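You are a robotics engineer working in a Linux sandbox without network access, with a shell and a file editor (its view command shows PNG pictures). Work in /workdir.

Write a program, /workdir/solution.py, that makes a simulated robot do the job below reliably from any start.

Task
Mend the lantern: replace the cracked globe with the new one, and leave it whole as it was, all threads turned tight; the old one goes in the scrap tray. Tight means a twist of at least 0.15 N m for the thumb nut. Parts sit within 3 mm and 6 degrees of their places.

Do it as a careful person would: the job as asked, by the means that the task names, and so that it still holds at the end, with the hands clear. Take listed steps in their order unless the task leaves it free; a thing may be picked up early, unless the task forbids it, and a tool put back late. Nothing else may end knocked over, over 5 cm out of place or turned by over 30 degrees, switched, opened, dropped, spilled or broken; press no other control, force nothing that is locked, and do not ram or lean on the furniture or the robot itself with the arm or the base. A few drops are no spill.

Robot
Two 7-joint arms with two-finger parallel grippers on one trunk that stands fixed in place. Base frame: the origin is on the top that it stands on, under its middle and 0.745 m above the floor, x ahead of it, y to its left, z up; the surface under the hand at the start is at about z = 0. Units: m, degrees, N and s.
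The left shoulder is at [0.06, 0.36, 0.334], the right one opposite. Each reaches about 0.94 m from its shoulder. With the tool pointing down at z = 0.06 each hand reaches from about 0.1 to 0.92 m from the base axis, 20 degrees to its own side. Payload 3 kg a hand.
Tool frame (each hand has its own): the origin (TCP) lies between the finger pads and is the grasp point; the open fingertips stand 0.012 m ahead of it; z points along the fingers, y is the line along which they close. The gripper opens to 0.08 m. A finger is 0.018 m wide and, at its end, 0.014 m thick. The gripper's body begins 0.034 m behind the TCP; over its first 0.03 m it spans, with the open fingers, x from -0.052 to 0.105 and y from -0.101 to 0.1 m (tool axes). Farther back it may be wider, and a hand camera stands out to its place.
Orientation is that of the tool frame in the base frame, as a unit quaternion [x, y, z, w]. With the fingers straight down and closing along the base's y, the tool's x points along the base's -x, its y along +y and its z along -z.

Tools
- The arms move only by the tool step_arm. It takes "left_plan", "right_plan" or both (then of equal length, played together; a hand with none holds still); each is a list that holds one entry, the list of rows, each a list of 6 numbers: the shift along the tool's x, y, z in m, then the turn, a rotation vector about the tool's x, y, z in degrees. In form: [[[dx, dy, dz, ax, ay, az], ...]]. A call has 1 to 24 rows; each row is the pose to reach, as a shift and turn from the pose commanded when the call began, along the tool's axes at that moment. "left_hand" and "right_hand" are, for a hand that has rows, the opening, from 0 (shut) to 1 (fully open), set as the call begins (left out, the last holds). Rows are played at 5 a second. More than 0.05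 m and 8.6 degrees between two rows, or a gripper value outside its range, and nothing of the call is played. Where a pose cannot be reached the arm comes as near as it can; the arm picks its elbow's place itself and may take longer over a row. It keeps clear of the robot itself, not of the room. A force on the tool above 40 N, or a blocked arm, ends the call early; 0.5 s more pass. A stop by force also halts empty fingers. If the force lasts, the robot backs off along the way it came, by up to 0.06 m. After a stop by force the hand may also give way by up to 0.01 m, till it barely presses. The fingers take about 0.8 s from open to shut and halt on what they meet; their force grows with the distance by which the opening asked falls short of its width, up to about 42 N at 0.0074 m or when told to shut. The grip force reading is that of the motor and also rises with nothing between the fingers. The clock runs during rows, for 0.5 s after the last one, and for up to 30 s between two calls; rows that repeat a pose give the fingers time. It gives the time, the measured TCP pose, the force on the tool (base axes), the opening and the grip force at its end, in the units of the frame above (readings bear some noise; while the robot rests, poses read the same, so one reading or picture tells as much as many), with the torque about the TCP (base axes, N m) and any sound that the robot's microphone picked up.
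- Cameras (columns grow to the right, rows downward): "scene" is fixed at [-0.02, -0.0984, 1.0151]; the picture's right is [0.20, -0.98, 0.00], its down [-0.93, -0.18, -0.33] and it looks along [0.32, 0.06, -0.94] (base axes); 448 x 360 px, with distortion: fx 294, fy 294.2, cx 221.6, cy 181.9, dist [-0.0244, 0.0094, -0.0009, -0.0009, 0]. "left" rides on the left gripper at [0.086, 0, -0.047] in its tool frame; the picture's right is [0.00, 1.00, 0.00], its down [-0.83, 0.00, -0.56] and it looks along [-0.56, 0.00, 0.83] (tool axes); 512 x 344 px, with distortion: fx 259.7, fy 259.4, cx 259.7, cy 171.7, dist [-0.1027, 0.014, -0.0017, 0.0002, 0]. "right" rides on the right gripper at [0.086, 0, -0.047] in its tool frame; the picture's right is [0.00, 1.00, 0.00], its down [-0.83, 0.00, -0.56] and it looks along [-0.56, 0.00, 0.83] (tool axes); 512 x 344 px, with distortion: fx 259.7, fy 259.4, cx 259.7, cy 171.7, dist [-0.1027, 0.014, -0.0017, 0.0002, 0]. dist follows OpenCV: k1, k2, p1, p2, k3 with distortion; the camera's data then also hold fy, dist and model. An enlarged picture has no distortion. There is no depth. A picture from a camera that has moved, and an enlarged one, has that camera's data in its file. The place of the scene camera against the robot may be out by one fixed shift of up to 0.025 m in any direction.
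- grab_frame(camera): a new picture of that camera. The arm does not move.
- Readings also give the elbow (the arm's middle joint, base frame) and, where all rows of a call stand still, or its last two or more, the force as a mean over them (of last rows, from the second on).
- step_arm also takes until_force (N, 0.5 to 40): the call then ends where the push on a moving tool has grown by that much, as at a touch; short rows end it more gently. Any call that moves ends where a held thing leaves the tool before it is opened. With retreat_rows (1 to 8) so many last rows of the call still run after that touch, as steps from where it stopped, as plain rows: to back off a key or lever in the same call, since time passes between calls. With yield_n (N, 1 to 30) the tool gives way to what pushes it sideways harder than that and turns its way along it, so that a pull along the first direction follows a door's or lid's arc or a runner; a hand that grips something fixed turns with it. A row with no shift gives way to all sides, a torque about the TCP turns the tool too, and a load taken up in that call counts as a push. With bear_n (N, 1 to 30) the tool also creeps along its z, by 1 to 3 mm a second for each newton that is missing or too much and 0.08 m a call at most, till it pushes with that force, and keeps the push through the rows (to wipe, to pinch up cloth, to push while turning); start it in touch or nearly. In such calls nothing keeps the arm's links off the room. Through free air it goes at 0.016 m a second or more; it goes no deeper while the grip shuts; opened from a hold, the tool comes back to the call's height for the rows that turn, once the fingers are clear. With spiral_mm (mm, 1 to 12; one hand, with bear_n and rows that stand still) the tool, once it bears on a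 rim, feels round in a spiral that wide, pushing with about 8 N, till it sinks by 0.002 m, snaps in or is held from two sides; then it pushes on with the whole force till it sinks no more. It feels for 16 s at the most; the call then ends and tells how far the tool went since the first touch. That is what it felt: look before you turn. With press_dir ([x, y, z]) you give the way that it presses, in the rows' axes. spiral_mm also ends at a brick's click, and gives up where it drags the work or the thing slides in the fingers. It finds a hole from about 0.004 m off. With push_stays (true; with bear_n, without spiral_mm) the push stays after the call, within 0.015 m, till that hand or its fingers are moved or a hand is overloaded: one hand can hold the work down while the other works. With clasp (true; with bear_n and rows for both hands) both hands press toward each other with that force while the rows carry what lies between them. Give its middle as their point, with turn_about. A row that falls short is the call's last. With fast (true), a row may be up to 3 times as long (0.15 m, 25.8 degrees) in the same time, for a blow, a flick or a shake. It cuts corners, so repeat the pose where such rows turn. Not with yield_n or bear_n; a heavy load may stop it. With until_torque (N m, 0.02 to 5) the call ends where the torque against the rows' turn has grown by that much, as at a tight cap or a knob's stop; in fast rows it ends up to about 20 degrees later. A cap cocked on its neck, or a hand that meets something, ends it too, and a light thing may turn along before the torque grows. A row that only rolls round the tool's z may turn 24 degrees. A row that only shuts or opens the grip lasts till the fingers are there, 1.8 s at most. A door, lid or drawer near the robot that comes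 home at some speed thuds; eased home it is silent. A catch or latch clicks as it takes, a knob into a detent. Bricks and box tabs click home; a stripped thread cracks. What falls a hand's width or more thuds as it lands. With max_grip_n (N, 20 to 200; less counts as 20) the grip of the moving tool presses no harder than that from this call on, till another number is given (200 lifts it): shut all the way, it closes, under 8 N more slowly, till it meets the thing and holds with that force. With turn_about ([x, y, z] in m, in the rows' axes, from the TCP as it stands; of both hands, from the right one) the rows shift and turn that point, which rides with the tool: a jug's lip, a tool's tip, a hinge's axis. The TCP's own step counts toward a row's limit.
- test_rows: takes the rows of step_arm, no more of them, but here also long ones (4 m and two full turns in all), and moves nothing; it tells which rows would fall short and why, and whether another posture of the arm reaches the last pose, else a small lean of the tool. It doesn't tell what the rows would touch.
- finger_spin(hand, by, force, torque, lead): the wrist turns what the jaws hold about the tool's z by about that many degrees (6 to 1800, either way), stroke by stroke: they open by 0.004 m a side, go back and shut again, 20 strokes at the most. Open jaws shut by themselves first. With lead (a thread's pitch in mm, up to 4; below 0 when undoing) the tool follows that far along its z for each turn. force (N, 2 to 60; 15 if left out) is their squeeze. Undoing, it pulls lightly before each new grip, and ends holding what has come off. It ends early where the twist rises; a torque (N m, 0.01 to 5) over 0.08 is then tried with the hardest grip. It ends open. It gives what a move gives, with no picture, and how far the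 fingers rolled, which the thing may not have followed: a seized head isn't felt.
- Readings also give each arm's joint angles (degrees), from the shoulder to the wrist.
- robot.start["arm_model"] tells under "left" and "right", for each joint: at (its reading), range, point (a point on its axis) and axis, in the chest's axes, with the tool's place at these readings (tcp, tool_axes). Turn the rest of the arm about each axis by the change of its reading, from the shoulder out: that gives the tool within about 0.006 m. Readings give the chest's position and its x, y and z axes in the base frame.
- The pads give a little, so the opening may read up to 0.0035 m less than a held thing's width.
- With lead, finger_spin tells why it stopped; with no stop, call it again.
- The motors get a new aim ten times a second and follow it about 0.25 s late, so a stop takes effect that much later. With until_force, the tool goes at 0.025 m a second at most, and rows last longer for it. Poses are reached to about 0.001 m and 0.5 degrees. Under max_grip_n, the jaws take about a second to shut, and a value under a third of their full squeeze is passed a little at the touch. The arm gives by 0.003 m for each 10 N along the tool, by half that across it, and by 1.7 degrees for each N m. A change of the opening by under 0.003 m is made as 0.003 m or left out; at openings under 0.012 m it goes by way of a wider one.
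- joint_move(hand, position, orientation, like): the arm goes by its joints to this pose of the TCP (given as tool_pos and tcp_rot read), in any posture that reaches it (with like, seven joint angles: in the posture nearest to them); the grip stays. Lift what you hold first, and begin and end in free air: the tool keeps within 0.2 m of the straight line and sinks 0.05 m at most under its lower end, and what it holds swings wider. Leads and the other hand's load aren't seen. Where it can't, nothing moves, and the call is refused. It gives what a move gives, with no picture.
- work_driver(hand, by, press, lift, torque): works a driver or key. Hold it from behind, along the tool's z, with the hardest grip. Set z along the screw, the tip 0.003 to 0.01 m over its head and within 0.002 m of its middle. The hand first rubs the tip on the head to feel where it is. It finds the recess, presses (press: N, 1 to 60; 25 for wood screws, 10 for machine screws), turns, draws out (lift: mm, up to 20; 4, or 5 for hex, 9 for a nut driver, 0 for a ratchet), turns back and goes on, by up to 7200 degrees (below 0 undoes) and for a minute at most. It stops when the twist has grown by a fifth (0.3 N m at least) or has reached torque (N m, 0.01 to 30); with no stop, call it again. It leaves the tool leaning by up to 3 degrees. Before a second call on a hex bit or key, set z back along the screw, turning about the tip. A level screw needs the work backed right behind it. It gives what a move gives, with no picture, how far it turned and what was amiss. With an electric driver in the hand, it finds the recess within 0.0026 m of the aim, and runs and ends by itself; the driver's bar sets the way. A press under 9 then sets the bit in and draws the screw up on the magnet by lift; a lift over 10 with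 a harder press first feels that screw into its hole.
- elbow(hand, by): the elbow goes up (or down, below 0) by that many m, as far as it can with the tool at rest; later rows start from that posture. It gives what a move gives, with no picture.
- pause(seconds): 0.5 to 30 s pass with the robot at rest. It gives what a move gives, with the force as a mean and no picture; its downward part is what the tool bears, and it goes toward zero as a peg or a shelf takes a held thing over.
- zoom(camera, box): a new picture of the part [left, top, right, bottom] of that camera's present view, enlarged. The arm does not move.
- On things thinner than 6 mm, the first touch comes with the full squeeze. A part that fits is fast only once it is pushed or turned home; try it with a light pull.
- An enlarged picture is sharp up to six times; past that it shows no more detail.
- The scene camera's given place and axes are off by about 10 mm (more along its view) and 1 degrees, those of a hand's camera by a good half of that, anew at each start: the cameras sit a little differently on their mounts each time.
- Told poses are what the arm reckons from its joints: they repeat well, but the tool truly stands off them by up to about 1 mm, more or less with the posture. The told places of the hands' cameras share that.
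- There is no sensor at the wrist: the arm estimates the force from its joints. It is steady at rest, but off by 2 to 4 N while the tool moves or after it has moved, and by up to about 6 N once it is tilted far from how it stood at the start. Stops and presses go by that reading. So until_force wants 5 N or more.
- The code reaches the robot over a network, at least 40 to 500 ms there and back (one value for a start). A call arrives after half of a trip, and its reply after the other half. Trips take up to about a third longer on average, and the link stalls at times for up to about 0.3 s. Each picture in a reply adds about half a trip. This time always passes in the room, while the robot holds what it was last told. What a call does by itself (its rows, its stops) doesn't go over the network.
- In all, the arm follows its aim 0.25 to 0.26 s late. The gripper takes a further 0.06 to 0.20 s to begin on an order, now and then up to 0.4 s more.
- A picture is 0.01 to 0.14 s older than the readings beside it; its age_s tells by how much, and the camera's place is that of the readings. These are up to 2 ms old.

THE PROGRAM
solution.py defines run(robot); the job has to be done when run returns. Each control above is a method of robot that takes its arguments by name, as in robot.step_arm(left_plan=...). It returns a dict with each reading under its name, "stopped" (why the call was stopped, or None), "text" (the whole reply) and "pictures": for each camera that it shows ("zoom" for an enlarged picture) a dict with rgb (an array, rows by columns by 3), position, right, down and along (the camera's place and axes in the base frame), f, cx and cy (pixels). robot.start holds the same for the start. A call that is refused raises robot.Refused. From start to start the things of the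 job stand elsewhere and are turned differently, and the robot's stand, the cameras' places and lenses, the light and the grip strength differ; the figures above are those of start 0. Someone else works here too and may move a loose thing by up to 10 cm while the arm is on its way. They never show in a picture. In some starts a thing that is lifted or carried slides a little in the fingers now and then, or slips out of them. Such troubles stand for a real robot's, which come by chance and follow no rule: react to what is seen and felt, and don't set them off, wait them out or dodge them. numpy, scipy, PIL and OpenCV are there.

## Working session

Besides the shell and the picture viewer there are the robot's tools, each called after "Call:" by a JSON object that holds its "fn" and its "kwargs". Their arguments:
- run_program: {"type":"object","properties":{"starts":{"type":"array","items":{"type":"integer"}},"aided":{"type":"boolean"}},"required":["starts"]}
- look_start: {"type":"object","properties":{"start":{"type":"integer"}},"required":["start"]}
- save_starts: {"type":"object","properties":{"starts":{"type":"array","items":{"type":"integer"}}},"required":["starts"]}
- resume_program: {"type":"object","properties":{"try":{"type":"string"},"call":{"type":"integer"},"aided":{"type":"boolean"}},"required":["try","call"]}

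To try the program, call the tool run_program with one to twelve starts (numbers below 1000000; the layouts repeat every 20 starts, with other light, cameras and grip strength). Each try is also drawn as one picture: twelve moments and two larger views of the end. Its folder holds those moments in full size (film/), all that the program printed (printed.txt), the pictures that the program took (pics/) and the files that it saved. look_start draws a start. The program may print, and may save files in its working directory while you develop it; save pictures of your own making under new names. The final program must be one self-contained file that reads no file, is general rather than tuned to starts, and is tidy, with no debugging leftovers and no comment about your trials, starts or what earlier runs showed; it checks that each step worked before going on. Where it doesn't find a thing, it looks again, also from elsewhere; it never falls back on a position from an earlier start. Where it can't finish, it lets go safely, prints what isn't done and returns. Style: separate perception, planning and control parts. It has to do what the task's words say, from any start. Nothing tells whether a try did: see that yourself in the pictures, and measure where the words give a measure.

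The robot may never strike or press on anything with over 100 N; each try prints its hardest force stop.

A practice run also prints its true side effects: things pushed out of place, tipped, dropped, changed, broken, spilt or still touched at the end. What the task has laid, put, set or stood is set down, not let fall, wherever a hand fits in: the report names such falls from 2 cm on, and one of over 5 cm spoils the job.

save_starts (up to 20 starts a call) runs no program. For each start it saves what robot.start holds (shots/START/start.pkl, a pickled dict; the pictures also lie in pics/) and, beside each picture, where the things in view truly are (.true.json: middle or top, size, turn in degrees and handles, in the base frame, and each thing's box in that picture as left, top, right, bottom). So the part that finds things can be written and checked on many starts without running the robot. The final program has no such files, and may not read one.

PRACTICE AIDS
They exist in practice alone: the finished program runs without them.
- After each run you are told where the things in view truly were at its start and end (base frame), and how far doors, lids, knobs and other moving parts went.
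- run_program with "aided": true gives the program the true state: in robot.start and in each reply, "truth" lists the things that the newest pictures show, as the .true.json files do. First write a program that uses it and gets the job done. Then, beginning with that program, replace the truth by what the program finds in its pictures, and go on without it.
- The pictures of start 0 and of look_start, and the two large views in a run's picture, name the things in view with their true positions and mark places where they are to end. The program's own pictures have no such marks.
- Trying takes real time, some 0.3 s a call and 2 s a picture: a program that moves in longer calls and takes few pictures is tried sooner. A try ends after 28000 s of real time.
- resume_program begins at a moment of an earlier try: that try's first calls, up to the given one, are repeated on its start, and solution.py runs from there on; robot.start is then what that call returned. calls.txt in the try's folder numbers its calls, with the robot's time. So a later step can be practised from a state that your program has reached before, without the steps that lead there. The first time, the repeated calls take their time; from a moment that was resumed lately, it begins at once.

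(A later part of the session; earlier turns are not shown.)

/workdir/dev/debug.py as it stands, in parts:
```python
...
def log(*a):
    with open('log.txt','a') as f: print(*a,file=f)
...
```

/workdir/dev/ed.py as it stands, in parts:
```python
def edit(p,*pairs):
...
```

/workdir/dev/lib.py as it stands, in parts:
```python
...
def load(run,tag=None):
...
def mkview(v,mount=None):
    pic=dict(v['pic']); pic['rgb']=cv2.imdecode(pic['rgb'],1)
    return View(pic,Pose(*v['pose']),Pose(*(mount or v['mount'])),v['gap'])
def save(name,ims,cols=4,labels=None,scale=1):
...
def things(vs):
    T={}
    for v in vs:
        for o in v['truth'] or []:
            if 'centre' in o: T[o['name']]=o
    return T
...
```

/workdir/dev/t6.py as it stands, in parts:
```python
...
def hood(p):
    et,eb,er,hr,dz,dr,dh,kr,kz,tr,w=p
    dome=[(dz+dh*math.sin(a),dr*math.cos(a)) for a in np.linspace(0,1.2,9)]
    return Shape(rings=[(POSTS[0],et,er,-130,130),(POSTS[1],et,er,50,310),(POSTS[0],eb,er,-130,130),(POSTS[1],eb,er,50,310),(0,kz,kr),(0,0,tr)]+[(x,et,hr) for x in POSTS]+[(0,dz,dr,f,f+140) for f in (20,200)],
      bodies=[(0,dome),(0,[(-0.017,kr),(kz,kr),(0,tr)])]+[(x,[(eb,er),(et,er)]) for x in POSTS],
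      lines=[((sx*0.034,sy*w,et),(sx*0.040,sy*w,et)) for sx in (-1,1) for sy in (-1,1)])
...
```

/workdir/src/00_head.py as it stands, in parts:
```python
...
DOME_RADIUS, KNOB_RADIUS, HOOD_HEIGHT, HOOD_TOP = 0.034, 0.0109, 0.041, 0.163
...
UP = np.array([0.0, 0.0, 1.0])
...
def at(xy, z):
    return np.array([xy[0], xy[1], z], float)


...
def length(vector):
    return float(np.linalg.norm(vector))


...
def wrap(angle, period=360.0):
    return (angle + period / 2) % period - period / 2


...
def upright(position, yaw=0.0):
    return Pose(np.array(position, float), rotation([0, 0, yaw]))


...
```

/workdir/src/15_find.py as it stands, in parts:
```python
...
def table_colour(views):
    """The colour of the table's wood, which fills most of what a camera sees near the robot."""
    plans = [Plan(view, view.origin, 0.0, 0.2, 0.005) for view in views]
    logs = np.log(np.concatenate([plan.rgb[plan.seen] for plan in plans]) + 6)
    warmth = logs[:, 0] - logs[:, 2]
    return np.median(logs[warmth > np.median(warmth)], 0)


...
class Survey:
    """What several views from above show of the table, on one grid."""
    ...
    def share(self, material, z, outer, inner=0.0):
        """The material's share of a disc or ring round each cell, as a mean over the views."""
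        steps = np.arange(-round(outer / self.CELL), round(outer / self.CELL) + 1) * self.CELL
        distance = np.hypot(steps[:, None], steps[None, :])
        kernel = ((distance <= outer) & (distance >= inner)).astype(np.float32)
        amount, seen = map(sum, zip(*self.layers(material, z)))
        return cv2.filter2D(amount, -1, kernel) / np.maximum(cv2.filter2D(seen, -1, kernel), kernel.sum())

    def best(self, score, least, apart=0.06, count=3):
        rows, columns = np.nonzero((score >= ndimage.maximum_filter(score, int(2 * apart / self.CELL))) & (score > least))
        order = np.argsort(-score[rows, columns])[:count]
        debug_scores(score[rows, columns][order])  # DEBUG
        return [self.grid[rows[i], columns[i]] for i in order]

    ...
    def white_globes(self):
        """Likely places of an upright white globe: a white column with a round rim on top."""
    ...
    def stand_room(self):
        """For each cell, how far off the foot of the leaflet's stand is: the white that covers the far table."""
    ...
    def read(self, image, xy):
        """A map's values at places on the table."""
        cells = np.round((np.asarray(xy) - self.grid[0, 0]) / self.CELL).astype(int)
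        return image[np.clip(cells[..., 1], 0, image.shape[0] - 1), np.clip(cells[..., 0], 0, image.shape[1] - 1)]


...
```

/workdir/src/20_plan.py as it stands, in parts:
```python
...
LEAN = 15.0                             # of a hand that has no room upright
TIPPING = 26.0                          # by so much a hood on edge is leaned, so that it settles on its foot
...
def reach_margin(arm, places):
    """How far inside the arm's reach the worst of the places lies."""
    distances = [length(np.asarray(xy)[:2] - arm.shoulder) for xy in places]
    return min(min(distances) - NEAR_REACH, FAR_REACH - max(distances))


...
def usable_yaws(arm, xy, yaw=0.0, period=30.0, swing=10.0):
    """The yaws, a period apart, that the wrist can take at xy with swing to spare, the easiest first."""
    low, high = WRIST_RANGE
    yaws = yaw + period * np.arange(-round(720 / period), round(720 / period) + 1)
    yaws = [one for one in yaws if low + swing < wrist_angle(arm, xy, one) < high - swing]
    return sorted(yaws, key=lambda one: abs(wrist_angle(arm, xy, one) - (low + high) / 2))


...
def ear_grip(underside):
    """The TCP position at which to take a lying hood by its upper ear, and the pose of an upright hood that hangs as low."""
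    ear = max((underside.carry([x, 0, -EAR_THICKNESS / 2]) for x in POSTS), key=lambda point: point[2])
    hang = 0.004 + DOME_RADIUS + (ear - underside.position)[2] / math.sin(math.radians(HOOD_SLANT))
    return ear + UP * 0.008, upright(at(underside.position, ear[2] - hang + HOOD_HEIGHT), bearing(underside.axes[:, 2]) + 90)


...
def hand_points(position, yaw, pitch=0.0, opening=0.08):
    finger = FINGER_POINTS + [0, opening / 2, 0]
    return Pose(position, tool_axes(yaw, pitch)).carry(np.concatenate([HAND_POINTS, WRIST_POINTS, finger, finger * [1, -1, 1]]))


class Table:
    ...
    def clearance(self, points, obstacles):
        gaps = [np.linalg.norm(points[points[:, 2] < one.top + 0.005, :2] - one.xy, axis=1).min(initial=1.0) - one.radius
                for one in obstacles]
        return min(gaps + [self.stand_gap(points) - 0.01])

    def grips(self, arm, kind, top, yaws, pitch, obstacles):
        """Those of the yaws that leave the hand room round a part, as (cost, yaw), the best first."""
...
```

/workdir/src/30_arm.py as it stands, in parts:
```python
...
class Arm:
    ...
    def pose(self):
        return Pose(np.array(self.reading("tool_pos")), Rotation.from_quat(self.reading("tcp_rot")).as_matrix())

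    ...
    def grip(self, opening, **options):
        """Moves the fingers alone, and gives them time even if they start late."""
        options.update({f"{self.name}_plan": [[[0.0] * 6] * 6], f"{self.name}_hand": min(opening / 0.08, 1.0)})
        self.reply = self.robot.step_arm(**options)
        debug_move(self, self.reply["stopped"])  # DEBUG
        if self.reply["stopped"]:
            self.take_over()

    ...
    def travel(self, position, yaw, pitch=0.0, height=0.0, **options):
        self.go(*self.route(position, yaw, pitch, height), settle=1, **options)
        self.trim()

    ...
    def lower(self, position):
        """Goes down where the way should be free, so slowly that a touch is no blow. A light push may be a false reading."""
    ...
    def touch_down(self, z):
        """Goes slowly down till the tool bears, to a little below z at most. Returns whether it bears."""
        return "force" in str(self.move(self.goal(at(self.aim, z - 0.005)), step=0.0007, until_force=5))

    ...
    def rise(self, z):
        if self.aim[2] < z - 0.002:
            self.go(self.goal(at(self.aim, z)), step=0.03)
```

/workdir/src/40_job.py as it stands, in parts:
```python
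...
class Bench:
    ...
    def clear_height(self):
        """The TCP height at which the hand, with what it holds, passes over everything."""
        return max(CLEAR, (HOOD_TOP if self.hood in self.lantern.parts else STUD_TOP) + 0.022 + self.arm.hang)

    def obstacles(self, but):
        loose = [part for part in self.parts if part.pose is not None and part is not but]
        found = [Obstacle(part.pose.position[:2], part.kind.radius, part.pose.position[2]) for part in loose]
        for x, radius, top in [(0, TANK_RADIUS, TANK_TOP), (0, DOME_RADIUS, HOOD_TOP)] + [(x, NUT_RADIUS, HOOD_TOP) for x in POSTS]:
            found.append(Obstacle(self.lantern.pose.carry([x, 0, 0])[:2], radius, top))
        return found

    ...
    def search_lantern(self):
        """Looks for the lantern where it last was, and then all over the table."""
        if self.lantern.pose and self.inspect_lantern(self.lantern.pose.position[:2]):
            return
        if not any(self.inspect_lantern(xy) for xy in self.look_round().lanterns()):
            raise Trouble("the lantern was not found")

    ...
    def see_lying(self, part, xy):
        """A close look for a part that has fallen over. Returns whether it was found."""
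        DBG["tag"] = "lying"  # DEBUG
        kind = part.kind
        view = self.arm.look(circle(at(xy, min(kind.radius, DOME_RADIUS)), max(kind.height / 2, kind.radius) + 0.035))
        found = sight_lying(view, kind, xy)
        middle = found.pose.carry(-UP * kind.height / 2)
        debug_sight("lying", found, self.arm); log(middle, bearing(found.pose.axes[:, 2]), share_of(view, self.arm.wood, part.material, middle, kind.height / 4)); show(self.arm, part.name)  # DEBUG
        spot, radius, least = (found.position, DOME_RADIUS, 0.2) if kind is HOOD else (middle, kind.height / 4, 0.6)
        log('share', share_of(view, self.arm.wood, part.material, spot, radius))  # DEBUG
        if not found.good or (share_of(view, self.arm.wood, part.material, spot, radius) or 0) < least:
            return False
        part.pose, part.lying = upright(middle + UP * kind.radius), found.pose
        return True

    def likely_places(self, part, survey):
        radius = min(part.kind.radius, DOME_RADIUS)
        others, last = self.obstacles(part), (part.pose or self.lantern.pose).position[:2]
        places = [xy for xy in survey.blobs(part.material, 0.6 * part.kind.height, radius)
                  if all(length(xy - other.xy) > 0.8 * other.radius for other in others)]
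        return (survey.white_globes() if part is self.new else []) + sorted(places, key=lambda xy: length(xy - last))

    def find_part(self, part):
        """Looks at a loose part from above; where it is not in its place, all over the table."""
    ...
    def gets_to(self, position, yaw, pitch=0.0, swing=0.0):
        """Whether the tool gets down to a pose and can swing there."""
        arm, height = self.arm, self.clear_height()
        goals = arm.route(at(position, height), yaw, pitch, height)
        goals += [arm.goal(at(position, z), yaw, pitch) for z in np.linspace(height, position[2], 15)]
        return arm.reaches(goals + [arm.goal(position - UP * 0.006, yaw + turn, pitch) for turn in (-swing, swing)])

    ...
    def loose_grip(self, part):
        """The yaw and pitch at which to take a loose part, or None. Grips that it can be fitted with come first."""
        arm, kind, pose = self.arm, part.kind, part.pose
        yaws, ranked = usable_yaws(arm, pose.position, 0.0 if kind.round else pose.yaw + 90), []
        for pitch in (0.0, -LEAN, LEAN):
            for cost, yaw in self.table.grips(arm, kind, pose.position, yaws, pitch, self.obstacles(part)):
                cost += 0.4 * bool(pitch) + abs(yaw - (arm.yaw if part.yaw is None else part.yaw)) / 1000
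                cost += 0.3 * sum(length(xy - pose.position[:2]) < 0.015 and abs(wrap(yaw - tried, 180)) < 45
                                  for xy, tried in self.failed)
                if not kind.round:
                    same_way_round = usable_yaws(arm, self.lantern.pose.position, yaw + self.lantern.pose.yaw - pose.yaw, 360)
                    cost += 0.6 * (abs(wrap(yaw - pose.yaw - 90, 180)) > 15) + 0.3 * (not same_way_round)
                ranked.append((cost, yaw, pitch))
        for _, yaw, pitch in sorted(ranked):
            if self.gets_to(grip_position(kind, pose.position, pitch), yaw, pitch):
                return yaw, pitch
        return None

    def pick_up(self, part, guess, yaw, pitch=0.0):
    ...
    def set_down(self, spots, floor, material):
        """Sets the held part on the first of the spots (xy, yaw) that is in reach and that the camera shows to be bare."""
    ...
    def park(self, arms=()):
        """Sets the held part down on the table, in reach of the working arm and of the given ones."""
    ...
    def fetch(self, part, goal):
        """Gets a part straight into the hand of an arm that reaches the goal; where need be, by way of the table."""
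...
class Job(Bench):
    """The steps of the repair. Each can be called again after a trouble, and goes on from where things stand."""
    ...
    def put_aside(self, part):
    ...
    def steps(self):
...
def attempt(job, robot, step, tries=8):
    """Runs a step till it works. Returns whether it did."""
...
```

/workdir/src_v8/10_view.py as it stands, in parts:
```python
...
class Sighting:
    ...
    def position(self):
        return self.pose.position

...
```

View /workdir/runs/058_start451/film.png

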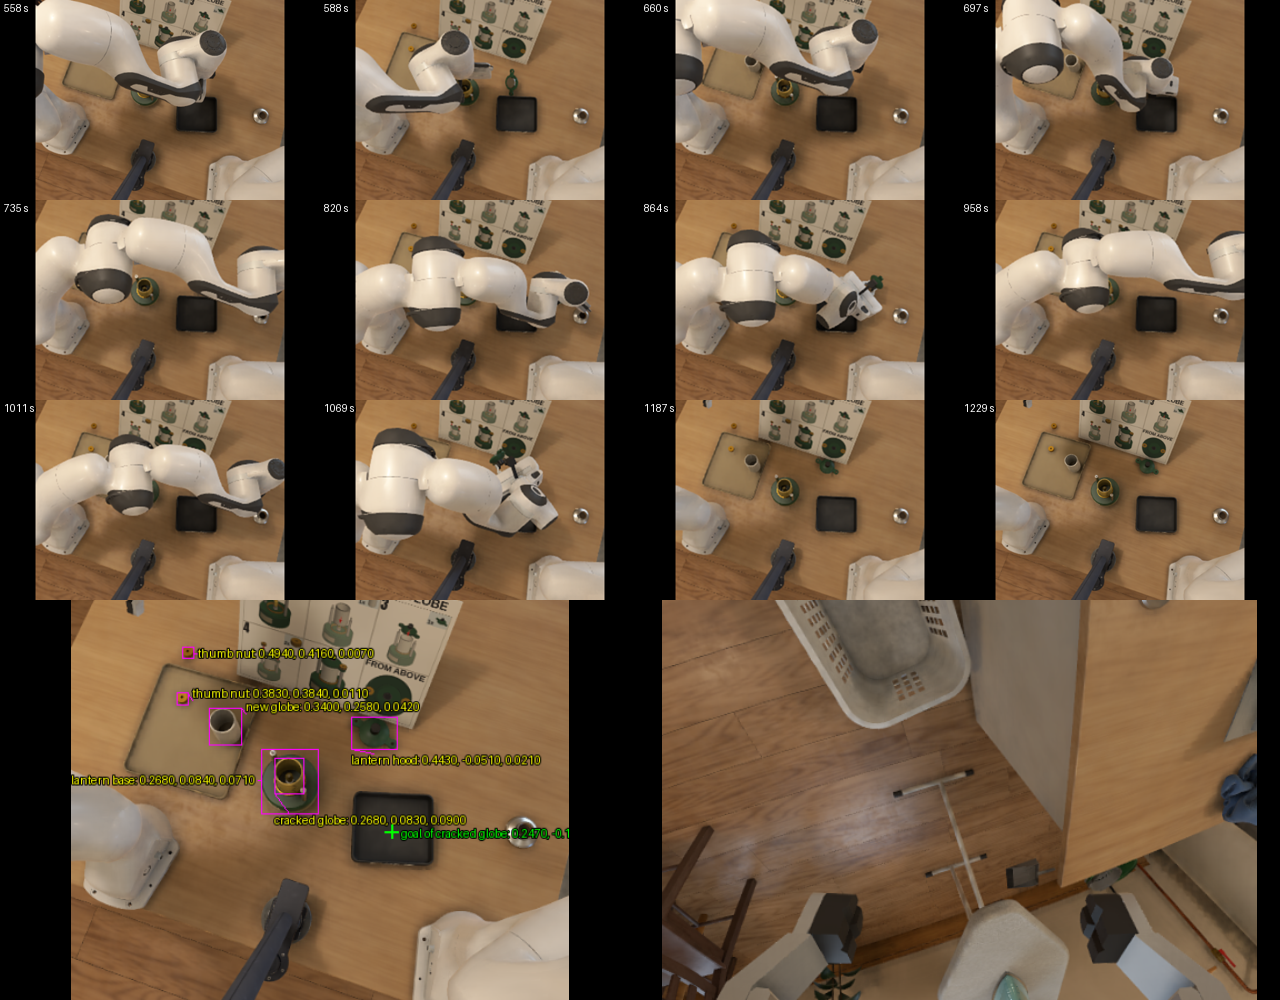

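```bash
cd /workdir; PYTHONPATH=. python3 - <<'E'
from dev.ed import edit
edit('src/20_plan.py',
 ("    return ear + UP * 0.008, upright(at(underside.position, ear[2] - hang + HOOD_HEIGHT)","    return ear + UP * 0.003, upright(at(underside.position, ear[2] - hang + HOOD_HEIGHT)"),
 ("    hang = 0.004 + DOME_RADIUS","    hang = 0.002 + DOME_RADIUS"))
edit('src/40_job.py',
 ("usable_yaws(arm, pose.position, 0.0 if kind.round else pose.yaw + 90), []","usable_yaws(arm, pose.position, 0.0 if kind.round else pose.yaw + 90, 15), []"),
 ("        for pitch in (0.0, -LEAN, LEAN):\n            for cost, yaw in self.table.grips(arm, kind, pose.position","        for pitch in (0.0, -LEAN, LEAN, -1.5 * LEAN):\n            for cost, yaw in self.table.grips(arm, kind, pose.position"),
 ("cost += 0.4 * bool(pitch) + abs(","cost += 0.4 * (pitch / LEAN) ** 2 + abs("),
 ("(abs(wrap(yaw - pose.yaw - 90, 180)) > 15)","(abs(wrap(yaw - pose.yaw - 90, 180)) > 5)"))
E
cat > dev/e19.py <<'E'

def run(robot):
    """Resumed after the hood has landed on its side; leans it the wrong way on purpose, to get more lying poses."""
    robot.start['pictures']={n:robot.grab_frame(camera=n)['pictures'][n] for n in('left','right')}
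    job=Job(robot); rng=np.random.default_rng(SEED)
    job.lantern.parts=[job.old]; job.arm=job.arms[0]; job.idle_turn=55; hood=job.hood
    job.arm.rise(0.3); job.search_lantern()
    job.nuts[0].pose,job.nuts[1].pose=upright([0.383,0.384,0.018]),upright([0.494,0.416,0.014])
    job.new.pose=upright(at(job.table.survey.white_globes()[0],0.079))
    hood.pose=upright([0.36,-0.08,0.041])
    plain,count=job.lay_flat,[0]
    def lay(spots):
        global TIPPING
        count[0]+=1; TIPPING=26.0 if count[0]>ROUNDS else -20.0
        if TIPPING<0:
            spots=[(spots[i][0],float(rng.choice(usable_yaws(job.arm,spots[i][0],rng.uniform(0,30),swing=30)))) for i in rng.permutation(len(spots)) for _ in range(3)]
        log('LAY',count[0],TIPPING)
        return plain(spots)
    job.lay_flat=lay
    log('DONE',attempt(job,robot,lambda: job.put_aside(hood),ROUNDS+5))
    for name,step in job.steps()[4:4+MORE]:
        log(name,attempt(job,robot,step))
SEED,ROUNDS,MORE=1,5,0
E
./build.sh dev/e19.py
```

```text
built
```

Call:
{"fn": "resume_program", "kwargs": {"try": "054_start451", "call": 321, "aided": true}}

```text
start 451: the program ran to its end; ended at 1231 s after 234 calls; force stops 0; side effects: none; picture: runs/059_start451/film.png
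truly, at the start (base frame, m): lantern base middle [0.268, 0.085, 0.071], turned -127.0 degrees; new globe middle [0.34, 0.258, 0.042], turned 143.0 degrees; lantern hood middle [0.268, 0.085, 0.143], turned -127.0 degrees; thumb nut middle [0.297, 0.123, 0.139], turned -127.0 degrees; thumb nut middle [0.24, 0.046, 0.139], turned -127.0 degrees; cracked globe middle [0.268, 0.085, 0.09], turned -127.0 degrees; scrap tray top [0.249, -0.151, 0.004], turned -75.0 degrees; leaflet middle [0.575, 0.08, 0.133], turned -90.0 degrees
truly, at the end (base frame, m): lantern base middle [0.268, 0.084, 0.071], turned -123.0 degrees; new globe middle [0.34, 0.258, 0.042], turned 143.0 degrees; lantern hood middle [0.424, -0.201, 0.021], turned -151.0 degrees; cracked globe middle [0.268, 0.083, 0.09], turned -123.0 degrees; scrap tray top [0.246, -0.152, 0.004], turned -74.0 degrees; scrap tray middle [0.246, -0.152, 0.015], turned -74.0 degrees; small tier middle [0.33, -0.42, 0.013], turned -93.0 degrees; leaflet middle [0.575, 0.08, 0.133], turned -90.0 degrees
Trouble: the hood still lies on its side
Trouble: the hood still lies on its side
Trouble: the left arm was stopped: left hand out of reach, approached as far as the arm can
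Trouble: the hood was not found
Trouble: the hood was not found
Trouble: the hood still lies on its side
Trouble: the hood still lies on its side
Trouble: the hood still lies on its side
```

```bash
cd /workdir; cut -c1-230 runs/059_start451/log.txt | grep -v "^share\|^\[\|scores\|calibrate\|truth $\|^       \[\|truth lan base\|over the stand\|^gripped" | sed 's/np.float64//g' | tail -150
```

```text
  #4 [576] lantern? sup 0.74 [265.7  86.2  -3.3] yaw 57.2 tilt 0.7 
  #8 [592] hood sup 0.28 [375.7 -98.2  40.4] yaw 10.1 tilt 0.0 
  #9 [592] lying sup 0.69 [368.8 -90.2  28.4] yaw -162.2 tilt 51.6 
come over [ 0.4125 -0.0782  0.0475] 15.965051433201324 0.0
   truth lan hood [0.376, -0.1, 0.02] -162.0 t128
ear pinched 0.005 [-1.2  1.3  1.7]
   truth lan hood [0.371, -0.104, 0.033] -164.0 t90
ear lifted 0.005 [-1.2  1.3  0.2]
   truth lan hood [0.371, -0.104, 0.054] -164.0 t90
ear shut 0.005 [-1.3  1.5  0.2]
   truth lan hood [0.371, -0.104, 0.054] -164.0 t90
LAY 1 -20.0
lay flat [ 0.43  -0.192] -64.80355436905774 [ 0.4337 -0.2372  0.0506] [ 0.434  -0.2368  0.0505] [-0.3  0.1  0.4] None
   truth lan hood [0.407, -0.197, 0.033] 112.0 t110
  #12 [659] hood sup 0.24 [ 414.8 -198.    51.1] yaw -38.3 tilt 0.0 
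  #13 [659] lying sup 0.72 [ 403.9 -194.7   29.2] yaw 134.7 tilt 51.9 
laid Pose(position=array([ 0.3967, -0.2091,  0.0756]), axes=array([[1., 0., 0.],
   truth lan hood [0.398, -0.205, 0.02] 135.0 t128
TROUBLE the hood still lies on its side 659.4 
  #14 [678] hood sup 0.25 [ 397.3 -201.8   73. ] yaw -37.2 tilt 0.0 
  #15 [678] lying sup 0.75 [ 403.4 -194.7   28.5] yaw 134.9 tilt 52.0 
come over [ 0.434  -0.228   0.0479] -26.710484862584934 0.0
   truth lan hood [0.398, -0.205, 0.02] 135.0 t128
ear pinched 0.005 [-0.6  0.2  1.5]
   truth lan hood [0.384, -0.218, 0.033] 153.0 t90
ear lifted 0.005 [-1.3  0.4 -0.5]
   truth lan hood [0.384, -0.217, 0.054] 153.0 t90
ear shut 0.005 [-1.4  0.5 -0.3]
   truth lan hood [0.384, -0.217, 0.054] 153.0 t90
LAY 2 -20.0
lay flat [ 0.382 -0.336] -234.07817242830583 [ 0.3701 -0.2924  0.0509] [ 0.3707 -0.293   0.051 ] [-1.2  1.3 -0.3] None
   truth lan hood [0.406, -0.329, 0.033] -58.0 t110
  #18 [753] hood sup 0.26 [ 401.6 -329.9   37.1] yaw -30.3 tilt 0.0 
  #19 [753] lying sup 0.79 [ 406.9 -328.4   28.1] yaw -37.4 tilt 51.8 
laid Pose(position=array([ 0.4121, -0.3132,  0.0744]), axes=array([[1., 0., 0.],
   truth lan hood [0.412, -0.317, 0.02] -38.0 t128
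TROUBLE the hood still lies on its side 753.0 
  #20 [775] hood sup 0.27 [ 406.5 -317.4   69.3] yaw -27.4 tilt 0.0 
  #21 [775] lying sup 0.77 [ 407.1 -329.2   28.2] yaw -37.5 tilt 51.6 
  ~[794.2] l [ 0.3837 -0.2859  0.3213] yaw 15 err [  23.7  -35.9 -128.7] F [-1.1, 0.0, -0.2] Tz -0.4 gap 0.0796 q7 11.1 left hand out of reach, approached as far as the arm can {'left hand out of reach, approached as far as the ar
TROUBLE the left arm was stopped: left hand out of reach, approached as far as the arm can 794.2 
  #22 [801] hood sup 0.25 [ 422.4 -295.1   63.5] yaw -64.2 tilt 0.0 
  #23 [801] lying sup 0.77 [ 406.9 -329.8   26.7] yaw -37.4 tilt 51.6 
TROUBLE the hood was not found 829.0 
  #27 [838] hood sup 0.28 [ 412.4 -315.3   71.3] yaw -13.2 tilt 0.0 
  #28 [838] lying sup 0.75 [ 406.9 -329.3   28.3] yaw -37.5 tilt 51.7 
TROUBLE the hood was not found 865.2 
  #32 [873] hood sup 0.26 [ 412.2 -314.5   70.8] yaw -11.5 tilt 0.0 
  #33 [873] lying sup 0.78 [ 406.5 -329.9   26.6] yaw -37.5 tilt 51.4 
come over [ 0.3718 -0.301   0.0459] -198.8355648462761 0.0
   truth lan hood [0.412, -0.317, 0.02] -38.0 t128
ear pinched 0.005 [-1.   1.5  0.1]
   truth lan hood [0.421, -0.304, 0.034] -19.0 t90
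ear lifted 0.005 [-1.   0.8 -1.1]
   truth lan hood [0.421, -0.304, 0.055] -19.0 t90
ear shut 0.005 [-1.   0.8 -1.2]
   truth lan hood [0.421, -0.304, 0.054] -19.0 t90
LAY 3 -20.0
   test [ 0.5548 -0.2777  0.0449 13.8246  0.    ] left hand would fall short: row 2, 3, 4, 17, 18, 19 (row 2: the arm is stretched; short by 0.01 m and 11.0 degrees; no clear posture reaches the last pose from here; it does with t
   test [ 0.549  -0.2949  0.0449 -9.3487  0.    ] left hand would fall short: row 2, 3, 4, 5, 6, 7, 8, 9, 10, 11, 12, 13, 14, 15, 16, 17, 18, 19 (row 2: the arm is stretched; short by 0.027 m and 28.0 degrees; no clear posture rea
   test [ 0.5546 -0.2793  0.0449 11.7217  0.    ] left hand would fall short: row 2, 3, 4, 5, 6, 15, 16, 17, 18, 19 (row 2: the arm is stretched; short by 0.011 m and 11.0 degrees; no clear posture reaches the last pose from here;
   test [   0.1993   -0.2969    0.0449 -218.8305    0.    ] left hand would fall short: row 2, 3, 4, 5, 6, 7, 8, 9, 10, 11, 12, 13, 14, 15, 16, 17, 18, 19 (row 2: the arm would meet the other arm; short by 0.009 m and 1.0 degrees;
   test [   0.1903   -0.3038    0.0449 -204.442     0.    ] left hand would fall short: row 2, 3, 4, 5, 6, 7, 8, 9, 10, 11, 12, 13, 14, 15, 16, 17, 18, 19 (row 2: the arm would meet the other arm; short by 0.02 m and 1.0 degrees; 
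   test [ 0.2623 -0.3565  0.0449 -5.973   0.    ] left hand would fall short: row 14, 15, 16, 17, 18, 19 (row 14: the arm would meet the robot's body; short by 0.006 m and 0.0 degrees; no clear posture reaches the last pose from h
   test [  0.2207  -0.4108   0.0449 -50.0177   0.    ] left hand would fall short: row 2, 3, 4, 5, 6, 7, 8, 9, 10, 11, 12, 13, 14, 15, 16, 17, 18, 19 (row 2: the arm would meet the other arm; short by 0.036 m and 29.0 degrees; no 
   test [   0.1629   -0.3543    0.0449 -176.6828    0.    ] left hand would fall short: row 2, 3, 4, 5, 6, 7, 8, 9, 10, 11, 12, 13, 14, 15, 16, 17, 18, 19 (row 2: the arm would meet the other arm; short by 0.024 m and 2.0 degrees;
   test [  0.2     -0.4128   0.0449 -76.6355   0.    ] left hand would fall short: row 2, 3, 4, 5, 6, 7, 8, 9, 10, 11, 12, 13, 14, 15, 16, 17, 18, 19 (row 2: the arm would meet the other arm; short by 0.05 m and 30.0 degrees; no c
   test [   0.1811   -0.4353    0.0449 -133.6978    0.    ] left hand would fall short: row 2, 3, 4, 5, 6, 7, 8, 9, 10, 11, 12, 13, 14, 15, 16, 17, 18, 19 (row 2: the arm would meet the other arm; short by 0.049 m and 13.0 degrees
   test [   0.1979   -0.4542    0.0449 -101.2625    0.    ] left hand would fall short: row 2, 3, 4, 5, 6, 7, 8, 9, 10, 11, 12, 13, 14, 15, 16, 17, 18, 19 (row 2: the arm would meet the other arm; short by 0.055 m and 23.0 degrees
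   test [   0.1923   -0.382     0.0449 -207.8505    0.    ] left hand would fall short: row 2, 3, 4, 5, 6, 7, 8, 9, 10, 11, 12, 13, 14, 15, 16, 17, 18, 19 (row 2: the arm would meet the other arm; short by 0.025 m and 1.0 degrees;
lay flat [0.574 0.416] 78.65011340995173 [0.5982 0.4542 0.0509] [0.5978 0.455  0.0505] [-0.1  0.4 -1. ] None
   truth lan hood [0.596, 0.406, 0.034] -109.0 t110
  #36 [953] hood sup 0.32 [594.5 416.6  36.1] yaw -76.8 tilt 0.0 
  #37 [953] lying sup 0.75 [587.3 417.4  29.3] yaw -79.4 tilt 52.5 
laid Pose(position=array([0.6035, 0.4185, 0.0759]), axes=array([[1., 0., 0.],
   truth lan hood [0.6, 0.418, 0.02] -80.0 t128
TROUBLE the hood still lies on its side 953.4 
  #38 [975] hood sup 0.36 [587.2 417.9  68.7] yaw -79.0 tilt 0.0 
  #39 [975] lying sup 0.77 [587.7 417.   29.1] yaw -79.4 tilt 52.4 
come over [0.5984 0.3705 0.0379] -86.23149727329027 -15.0
   truth lan hood [0.6, 0.418, 0.02] -80.0 t128
ear pinched 0.005 [-1.6  0.7  1. ]
   truth lan hood [0.608, 0.421, 0.034] -86.0 t90
ear lifted 0.005 [-1.3  1.1 -1.9]
   truth lan hood [0.608, 0.42, 0.054] -86.0 t90
ear shut 0.005 [-1.2  1.3 -1.8]
   truth lan hood [0.608, 0.42, 0.054] -86.0 t90
LAY 4 -20.0
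lay flat [ 0.43  -0.208] -128.53796626489193 [ 0.4066 -0.2496  0.0394] [ 0.4066 -0.2492  0.0392] [-0.9 -0.3  0.1] None
   truth lan hood [0.446, -0.217, 0.031] -128.0 t110
  #42 [1048] hood sup 0.26 [ 448.8 -214.9   49.4] yaw 39.9 tilt 0.0 
  #43 [1048] lying sup 0.74 [ 445.7 -210.3   28.8] yaw -143.2 tilt 52.2 
laid Pose(position=array([ 0.4538, -0.2243,  0.0753]), axes=array([[1., 0., 0.],
   truth lan hood [0.452, -0.221, 0.02] -144.0 t128
TROUBLE the hood still lies on its side 1047.8 
  #44 [1070] hood sup 0.31 [ 445.3 -211.5   66.4] yaw 37.1 tilt 0.0 
  #45 [1070] lying sup 0.77 [ 445.6 -210.1   28.4] yaw -143.2 tilt 52.1 
come over [ 0.4086 -0.2402  0.0369] -149.86674330620122 0.0
   truth lan hood [0.452, -0.221, 0.02] -144.0 t128
ear pinched 0.005 [ 0.1 -0.3  0.1]
   truth lan hood [0.457, -0.228, 0.034] -150.0 t90
ear lifted 0.005 [ 0.   0.3 -1.6]
   truth lan hood [0.457, -0.227, 0.054] -150.0 t90
ear shut 0.005 [ 0.4  0.3 -1.2]
   truth lan hood [0.457, -0.227, 0.055] -150.0 t90
LAY 5 -20.0
   test [   0.1029   -0.0258    0.0332 -127.9356    0.    ] left hand would fall short: row 15, 16, 17, 18, 19 (row 15: the arm would meet the robot's body; short by 0.006 m and 0.0 degrees; no clear posture reaches the last pose 
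lay flat [ 0.462 -0.208] -181.1647311983078 [ 0.4147 -0.2145  0.0392] [ 0.4146 -0.2154  0.0397] [ 0.6 -0.3  0. ] None
   truth lan hood [0.463, -0.227, 0.032] 179.0 t110
  #48 [1140] hood sup 0.24 [ 466.6 -214.    44.3] yaw 23.2 tilt 0.0 
  #49 [1140] lying sup 0.70 [ 472.6 -232.5   29.1] yaw 160.4 tilt 51.7 
laid Pose(position=array([ 0.4626, -0.2451,  0.0755]), axes=array([[1., 0., 0.],
   truth lan hood [0.465, -0.242, 0.02] 160.0 t128
TROUBLE the hood still lies on its side 1140.0 
  #50 [1161] hood sup 0.27 [ 477.1 -226.9   78.1] yaw -9.8 tilt 0.0 
  #51 [1161] lying sup 0.76 [ 472.9 -232.5   28.4] yaw 160.2 tilt 51.9 
come over [ 0.4299 -0.2189  0.0479] -38.326863861180016 0.0
   truth lan hood [0.465, -0.242, 0.02] 160.0 t128
ear pinched 0.005 [ 0.4  0.9 -0.9]
   truth lan hood [0.459, -0.259, 0.034] 142.0 t90
ear lifted 0.005 [-1.3 -0.2 -1.9]
   truth lan hood [0.459, -0.258, 0.054] 142.0 t90
ear shut 0.005 [-1.6 -0.2 -1.7]
   truth lan hood [0.459, -0.258, 0.054] 142.0 t90
LAY 6 26.0
lay flat [ 0.43  -0.192] 0.0 [ 0.3878 -0.2081  0.0511] [ 0.3883 -0.2082  0.0515] [-1.3  1.  -0.5] None
   truth lan hood [0.435, -0.227, 0.045] 175.0 t64
  #54 [1230] hood sup 0.82 [ 424.  -200.8   40. ] yaw 29.4 tilt 0.0 
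laid Pose(position=array([ 0.424 , -0.2008,  0.04  ]), axes=array([[ 0.8708, -0.4916,  0.    ],
   truth lan hood [0.424, -0.201, 0.021] -151.0 t0
DONE True
```

```bash
cd /workdir && cat runs/05[5689]_start451/log.txt | grep "lying sup\|^share" | paste - - | sed 's/  */ /g' | cut -c1-120 | awk '{print $1,$5,$NF}' | tr '\n' ';'; echo; cat > dev/t57.py <<'E'
exec(open('/workdir/dev/lib.py').read())
ims=[];lab=[]
for v in load('059_start451'):
    if v['n'] in (19,21,23,28,33,39): ims.append(mkview(v).rgb); lab.append(v['n'])
    if v['n'] in (10,11,53): ims.append(mkview(v).rgb); lab.append(v['n'])
save('/workdir/my/m1.png',ims,3,lab,0.8)
E
python3 dev/t57.py; grep -n "out of reach" runs/059_start451/log.txt | cut -c1-420
```

```text
#12 0.55 0.0;#19 0.43 0.0;#26 0.42 0.0;#30 0.74 0.4184124767780304;#32 0.79 0.3904920220375061;#34 0.79 0.39152589440345764;#36 0.78 0.39136815071105957;#38 0.79 0.39077240228652954;#9 0.66 0.4170742928981781;#11 0.80 0.3883936405181885;#12 0.79 0.21957653760910034;#14 0.73 0.4129984378814697;#16 0.80 0.3920816481113434;#17 0.77 0.2257043719291687;#19 0.69 0.4151206314563751;#21 0.78 0.3930068612098694;#22 0.74 0.23466908931732178;#24 0.68 0.41425853967666626;#26 0.80 0.3986723721027374;#27 0.82 0.27709537744522095;#29 0.73 0.4530694782733917;#9 0.68 0.41905438899993896;#11 0.78 0.38621971011161804;#13 0.77 0.4030643701553345;#25 0.32 0.0;#40 0.32 0.0851811021566391;#9 0.69 0.4163314998149872;#13 0.72 0.4043814241886139;#15 0.75 0.387665718793869;#19 0.79 0.2411004900932312;#21 0.77 0.19662438333034515;#23 0.77 0.199958935379982;#28 0.75 0.19506429135799408;#33 0.78 0.20184281468391418;#37 0.75 0.328290194272995;#39 0.77 0.29788947105407715;#43 0.74 0.40810102224349976;#45 0.77 0.38979530334472656;#49 0.70 0.41830724477767944;#51 0.76 0.4023424983024597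;
73:  ~[794.2] l [ 0.3837 -0.2859  0.3213] yaw 15 err [  23.7  -35.9 -128.7] F [-1.1, 0.0, -0.2] Tz -0.4 gap 0.0796 q7 11.1 left hand out of reach, approached as far as the arm can {'left hand out of reach, approached as far as the arm can': 'row 9 (row 9: the arm is stretched; short by 0.004 m and 2.0 degrees)'}
74:TROUBLE the left arm was stopped: left hand out of reach, approached as far as the arm can 794.2 
```

View /workdir/my/m1.png

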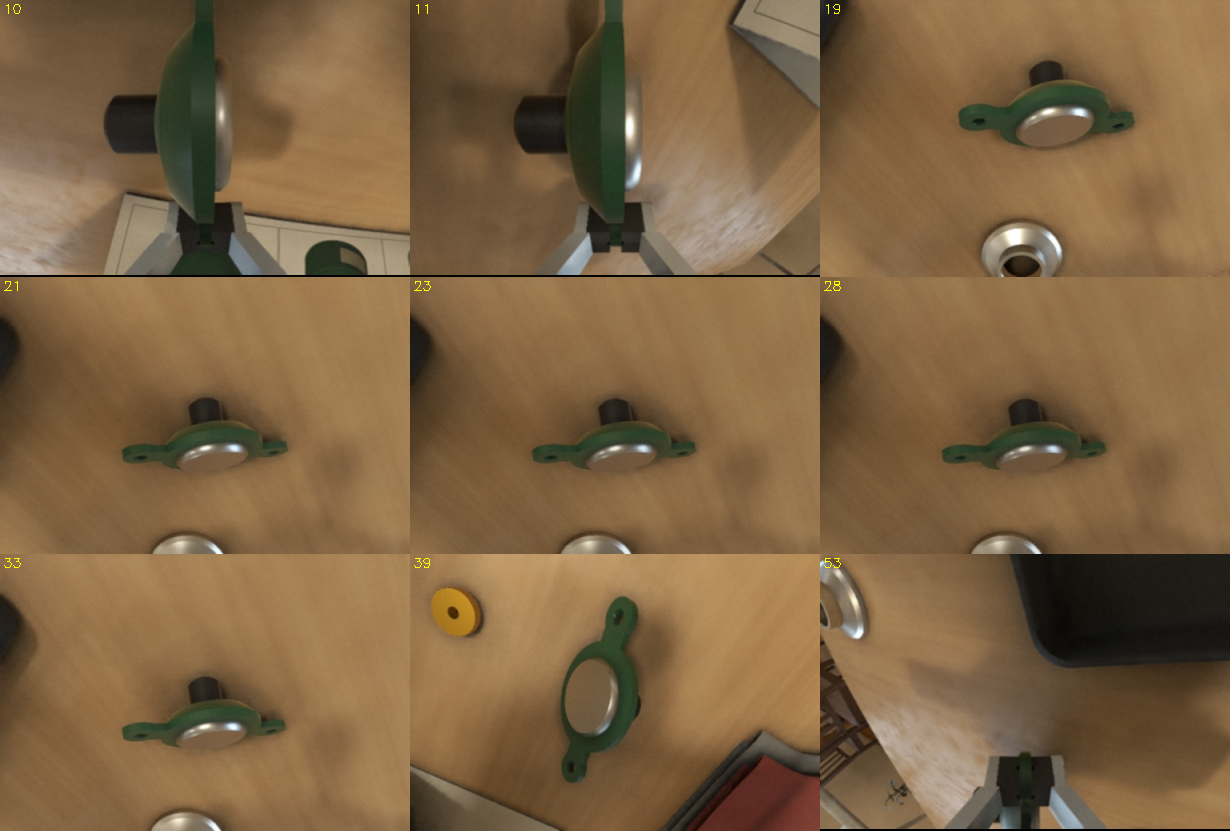

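```bash
cd /workdir && cat > dev/t58.py <<'E'
exec(open('/workdir/dev/lib.py').read())
for run in ('055_start451','058_start451','059_start451'):
    vs=load(run,'survey')
    groups=[]
    for v in vs:
        if groups and v['n']==groups[-1][-1]['n']+1 and len(groups[-1])<3: groups[-1].append(v)
        else: groups.append([v])
    for g in groups:
        if len(g)<3: continue
        views=[mkview(v) for v in g]; sv=Survey(views,table_colour(views)); T=things(g)
        if 'lantern hood' not in T: continue
        h=np.array(T['lantern hood']['centre'][:2]); r=DOME_RADIUS; z=0.6*HOOD_HEIGHT
        score=sv.share('paint',z,r)*(1-sv.share('paint',z,3.2*r,2.4*r)); st=sv.stand_room()
        c=sv.best(score,0.08,0.03,40)
        print(run,g[0]['n'],'tilt',T['lantern hood'].get('tilt'),[('HOOD ' if length(xy-h)<0.035 else 'lan ' if length(xy-[.268,.084])<0.05 else 'stand ' if sv.read(st,xy)<0.005 else f'{np.round(xy,2)} ')+f'{sv.read(score,xy):.2f}'+(f' off {length(xy-h):.3f}' if length(xy-h)<0.035 else '') for xy in c])
E
python3 dev/t58.py; grep -n "def blobs" -A5 src/15_find.py
```

```text
055_start451 1 tilt 128 ['stand 0.81', 'lan 0.40', 'stand 0.35', 'HOOD 0.30 off 0.011', 'stand 0.20', 'stand 0.12', 'stand 0.09', 'stand 0.08']
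055_start451 8 tilt 128 ['stand 0.84', 'lan 0.46', 'stand 0.33', 'HOOD 0.30 off 0.007', 'stand 0.10', 'stand 0.10']
055_start451 22 tilt 128 ['stand 0.70', 'lan 0.45', 'lan 0.33', 'stand 0.31', 'HOOD 0.30 off 0.007', 'stand 0.18', 'stand 0.16', 'stand 0.08']
058_start451 1 tilt 128 ['stand 0.77', 'lan 0.40', 'stand 0.34', 'HOOD 0.29 off 0.006', 'stand 0.20', 'stand 0.12']
058_start451 26 tilt 0 ['stand 0.77', 'HOOD 0.70 off 0.007', 'lan 0.45', 'stand 0.33', 'stand 0.24', 'stand 0.24', 'stand 0.16', 'stand 0.09', '[-0.05  0.07] 0.08']
058_start451 41 tilt 0 ['HOOD 0.65 off 0.006', 'stand 0.63', 'lan 0.41', 'lan 0.33', 'stand 0.30', 'stand 0.20', 'stand 0.18', 'stand 0.09']
059_start451 1 tilt 128 ['stand 0.79', 'lan 0.40', 'stand 0.34', 'HOOD 0.29 off 0.006', 'stand 0.20', 'stand 0.12', 'stand 0.08', 'stand 0.08']
059_start451 24 tilt 128 ['stand 0.86', 'lan 0.39', 'stand 0.32', 'lan 0.31', '[0.63 0.32] 0.22', 'stand 0.21', 'HOOD 0.18 off 0.004', 'stand 0.09']
059_start451 29 tilt 128 ['stand 0.81', 'lan 0.40', 'stand 0.34', 'stand 0.26', '[0.63 0.34] 0.22', 'HOOD 0.18 off 0.007', 'stand 0.17']
89:    def blobs(self, material, z, radius):
90-        """Likely places of a small thing of one material."""
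91-        return self.best(self.share(material, z, radius) * (1 - self.share(material, z, 3.2 * radius, 2.4 * radius)), 0.3, 0.03, 6)
92-
93-    def stand_room(self):
94-        """For each cell, how far off the foot of the leaflet's stand is: the white that covers the far table."""
```

```bash
cd /workdir; PYTHONPATH=. python3 - <<'E'
from dev.ed import edit
edit('src/15_find.py',
 ("def blobs(self, material, z, radius):","def blobs(self, material, z, radius, least):"),
 ("        return self.best(self.share(material, z, radius) * (1 - self.share(material, z, 3.2 * radius, 2.4 * radius)), 0.3, 0.03, 6)",
  "        alone = 1 - self.share(material, z, 3.2 * radius, 2.4 * radius)\n        return self.best(self.share(material, z, radius) * alone, least, 0.03, 8)"))
edit('src/40_job.py',
 ("(found.position, DOME_RADIUS, 0.2)","(found.position, DOME_RADIUS, 0.1)"),
 (("        radius = min(part.kind.radius, DOME_RADIUS)\n        others","        return (survey.white_globes()"),
  """        radius, least = (DOME_RADIUS, 0.12) if part is self.hood else (part.kind.radius, 0.3)
        others, last = self.obstacles(part), (part.pose or self.lantern.pose).position[:2]
        places = [xy for xy in survey.blobs(part.material, 0.6 * part.kind.height, radius, least)
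                  if all(length(xy - other.xy) > 0.8 * other.radius for other in others) and survey.read(self.table.stand, xy) > 0]
"""))
E
cat > dev/e20.py <<'E'

def run(robot):
    """Resumed after the hood has landed on its side. Rights it, sets it close to the stand, sets a nut on its rim; fetches each."""
    robot.start['pictures']={n:robot.grab_frame(camera=n)['pictures'][n] for n in('left','right')}
    job=Job(robot); rng=np.random.default_rng(1)
    job.lantern.parts=[job.old]; job.arm=job.arms[0]; job.idle_turn=55; hood=job.hood
    job.arm.rise(0.3); job.search_lantern()
    job.nuts[0].pose,job.nuts[1].pose=upright([0.383,0.384,0.018]),upright([0.494,0.416,0.014])
    job.new.pose=upright(at(job.table.survey.white_globes()[0],0.079))
    hood.pose=upright([0.30,-0.02,0.041]); home=job.lantern.pose.position[:2]
    log('RIGHTED',attempt(job,robot,lambda: job.put_aside(hood)))
    try:
        arm=job.arm; job.find_part(hood)
        yaw=[y for y in usable_yaws(arm,hood.pose.position,hood.pose.yaw+75,180) if job.table.clearance(hand_points(hood.pose.position,y,-22.5,0.04),job.obstacles(hood))>0.004 and job.gets_to(hood.pose.position,y,-22.5)][0]
        job.pick_up(hood,hood.pose,yaw,-22.5)
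        log('NEAR STAND',job.set_down([(np.array([0.443,-0.05]),0.0)],0.0,'floor'))
    except (Trouble,IndexError) as t:
        log('test trouble',t); job.trouble=t
    log('FETCHED hood',attempt(job,robot,lambda: job.fetch(hood,job.lantern.pose.position),4))
    attempt(job,robot,lambda: job.put_aside(hood),4)
    nut=job.nuts[1]
    for n in range(2):
        try:
            job.find_part(nut); arm=job.arm; job.pick_up(nut,nut.pose,job.loose_grip(nut)[0],-20)
            for k in range(4000):
                xy=rng.uniform([0.12,-0.3],[0.6,0.45]); yaw=rng.choice(usable_yaws(arm,xy))+rng.uniform(-15,15); pos=at(xy,0.05)
                if job.table.survey.read(job.table.even,xy)<0.06 or length(xy-home)<0.14 or reach_margin(arm,[xy])<0.03: continue
                pts=hand_points(at(xy,0.02),yaw,62)
                if job.table.survey.read(job.table.even,pts[pts[:,2]<0.02][:,:2]).min()<0.002: continue
                if job.table.clearance(pts,job.obstacles(nut))>0.01 and job.gets_to(pos,yaw,62): break
            else: log('no spot'); job.park(); break
            arm.travel(at(pos,job.clear_height()),yaw,62,job.clear_height()); arm.lower(pos); arm.touch_down(0.018)
            arm.held=None; arm.grip(0.05); arm.rise(0.24); arm.travel(arm.aim,arm.yaw,0)
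            arm.reply=robot.pause(seconds=3); log('DROPPED',xy)
            nut.pose,nut.yaw=upright(at(xy,0.014)),None
        except Trouble as t:
            log('test trouble',t); job.trouble=t
        log('FETCHED nut',attempt(job,robot,lambda: job.fetch(nut,job.lantern.pose.position),5))
        attempt(job,robot,lambda: job.put_aside(nut),4)
E
./build.sh dev/e20.py
```

```text
built
```

Call:
{"fn": "resume_program", "kwargs": {"try": "054_start451", "call": 321, "aided": true}}

```text
start 451: the program ran to its end; ended at 1023 s after 199 calls; force stops 0; side effects: none; picture: runs/060_start451/film.png
truly, at the start (base frame, m): lantern base middle [0.268, 0.085, 0.071], turned -127.0 degrees; new globe middle [0.34, 0.258, 0.042], turned 143.0 degrees; lantern hood middle [0.268, 0.085, 0.143], turned -127.0 degrees; thumb nut middle [0.297, 0.123, 0.139], turned -127.0 degrees; thumb nut middle [0.24, 0.046, 0.139], turned -127.0 degrees; cracked globe middle [0.268, 0.085, 0.09], turned -127.0 degrees; scrap tray top [0.249, -0.151, 0.004], turned -75.0 degrees; leaflet middle [0.575, 0.08, 0.133], turned -90.0 degrees
truly, at the end (base frame, m): lantern base middle [0.268, 0.084, 0.071], turned -123.0 degrees; new globe middle [0.34, 0.258, 0.042], turned 143.0 degrees; lantern hood middle [0.415, -0.272, 0.021], turned -29.0 degrees; thumb nut middle [0.383, 0.384, 0.011], turned 113.0 degrees; thumb nut middle [0.318, -0.32, 0.007], turned -168.0 degrees; cracked globe middle [0.268, 0.083, 0.09], turned -123.0 degrees; small tier middle [0.33, -0.42, 0.013], turned -93.0 degrees; scrap tray middle [0.247, -0.152, 0.015], turned -74.0 degrees
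Trouble: the hood slipped out of the fingers
```

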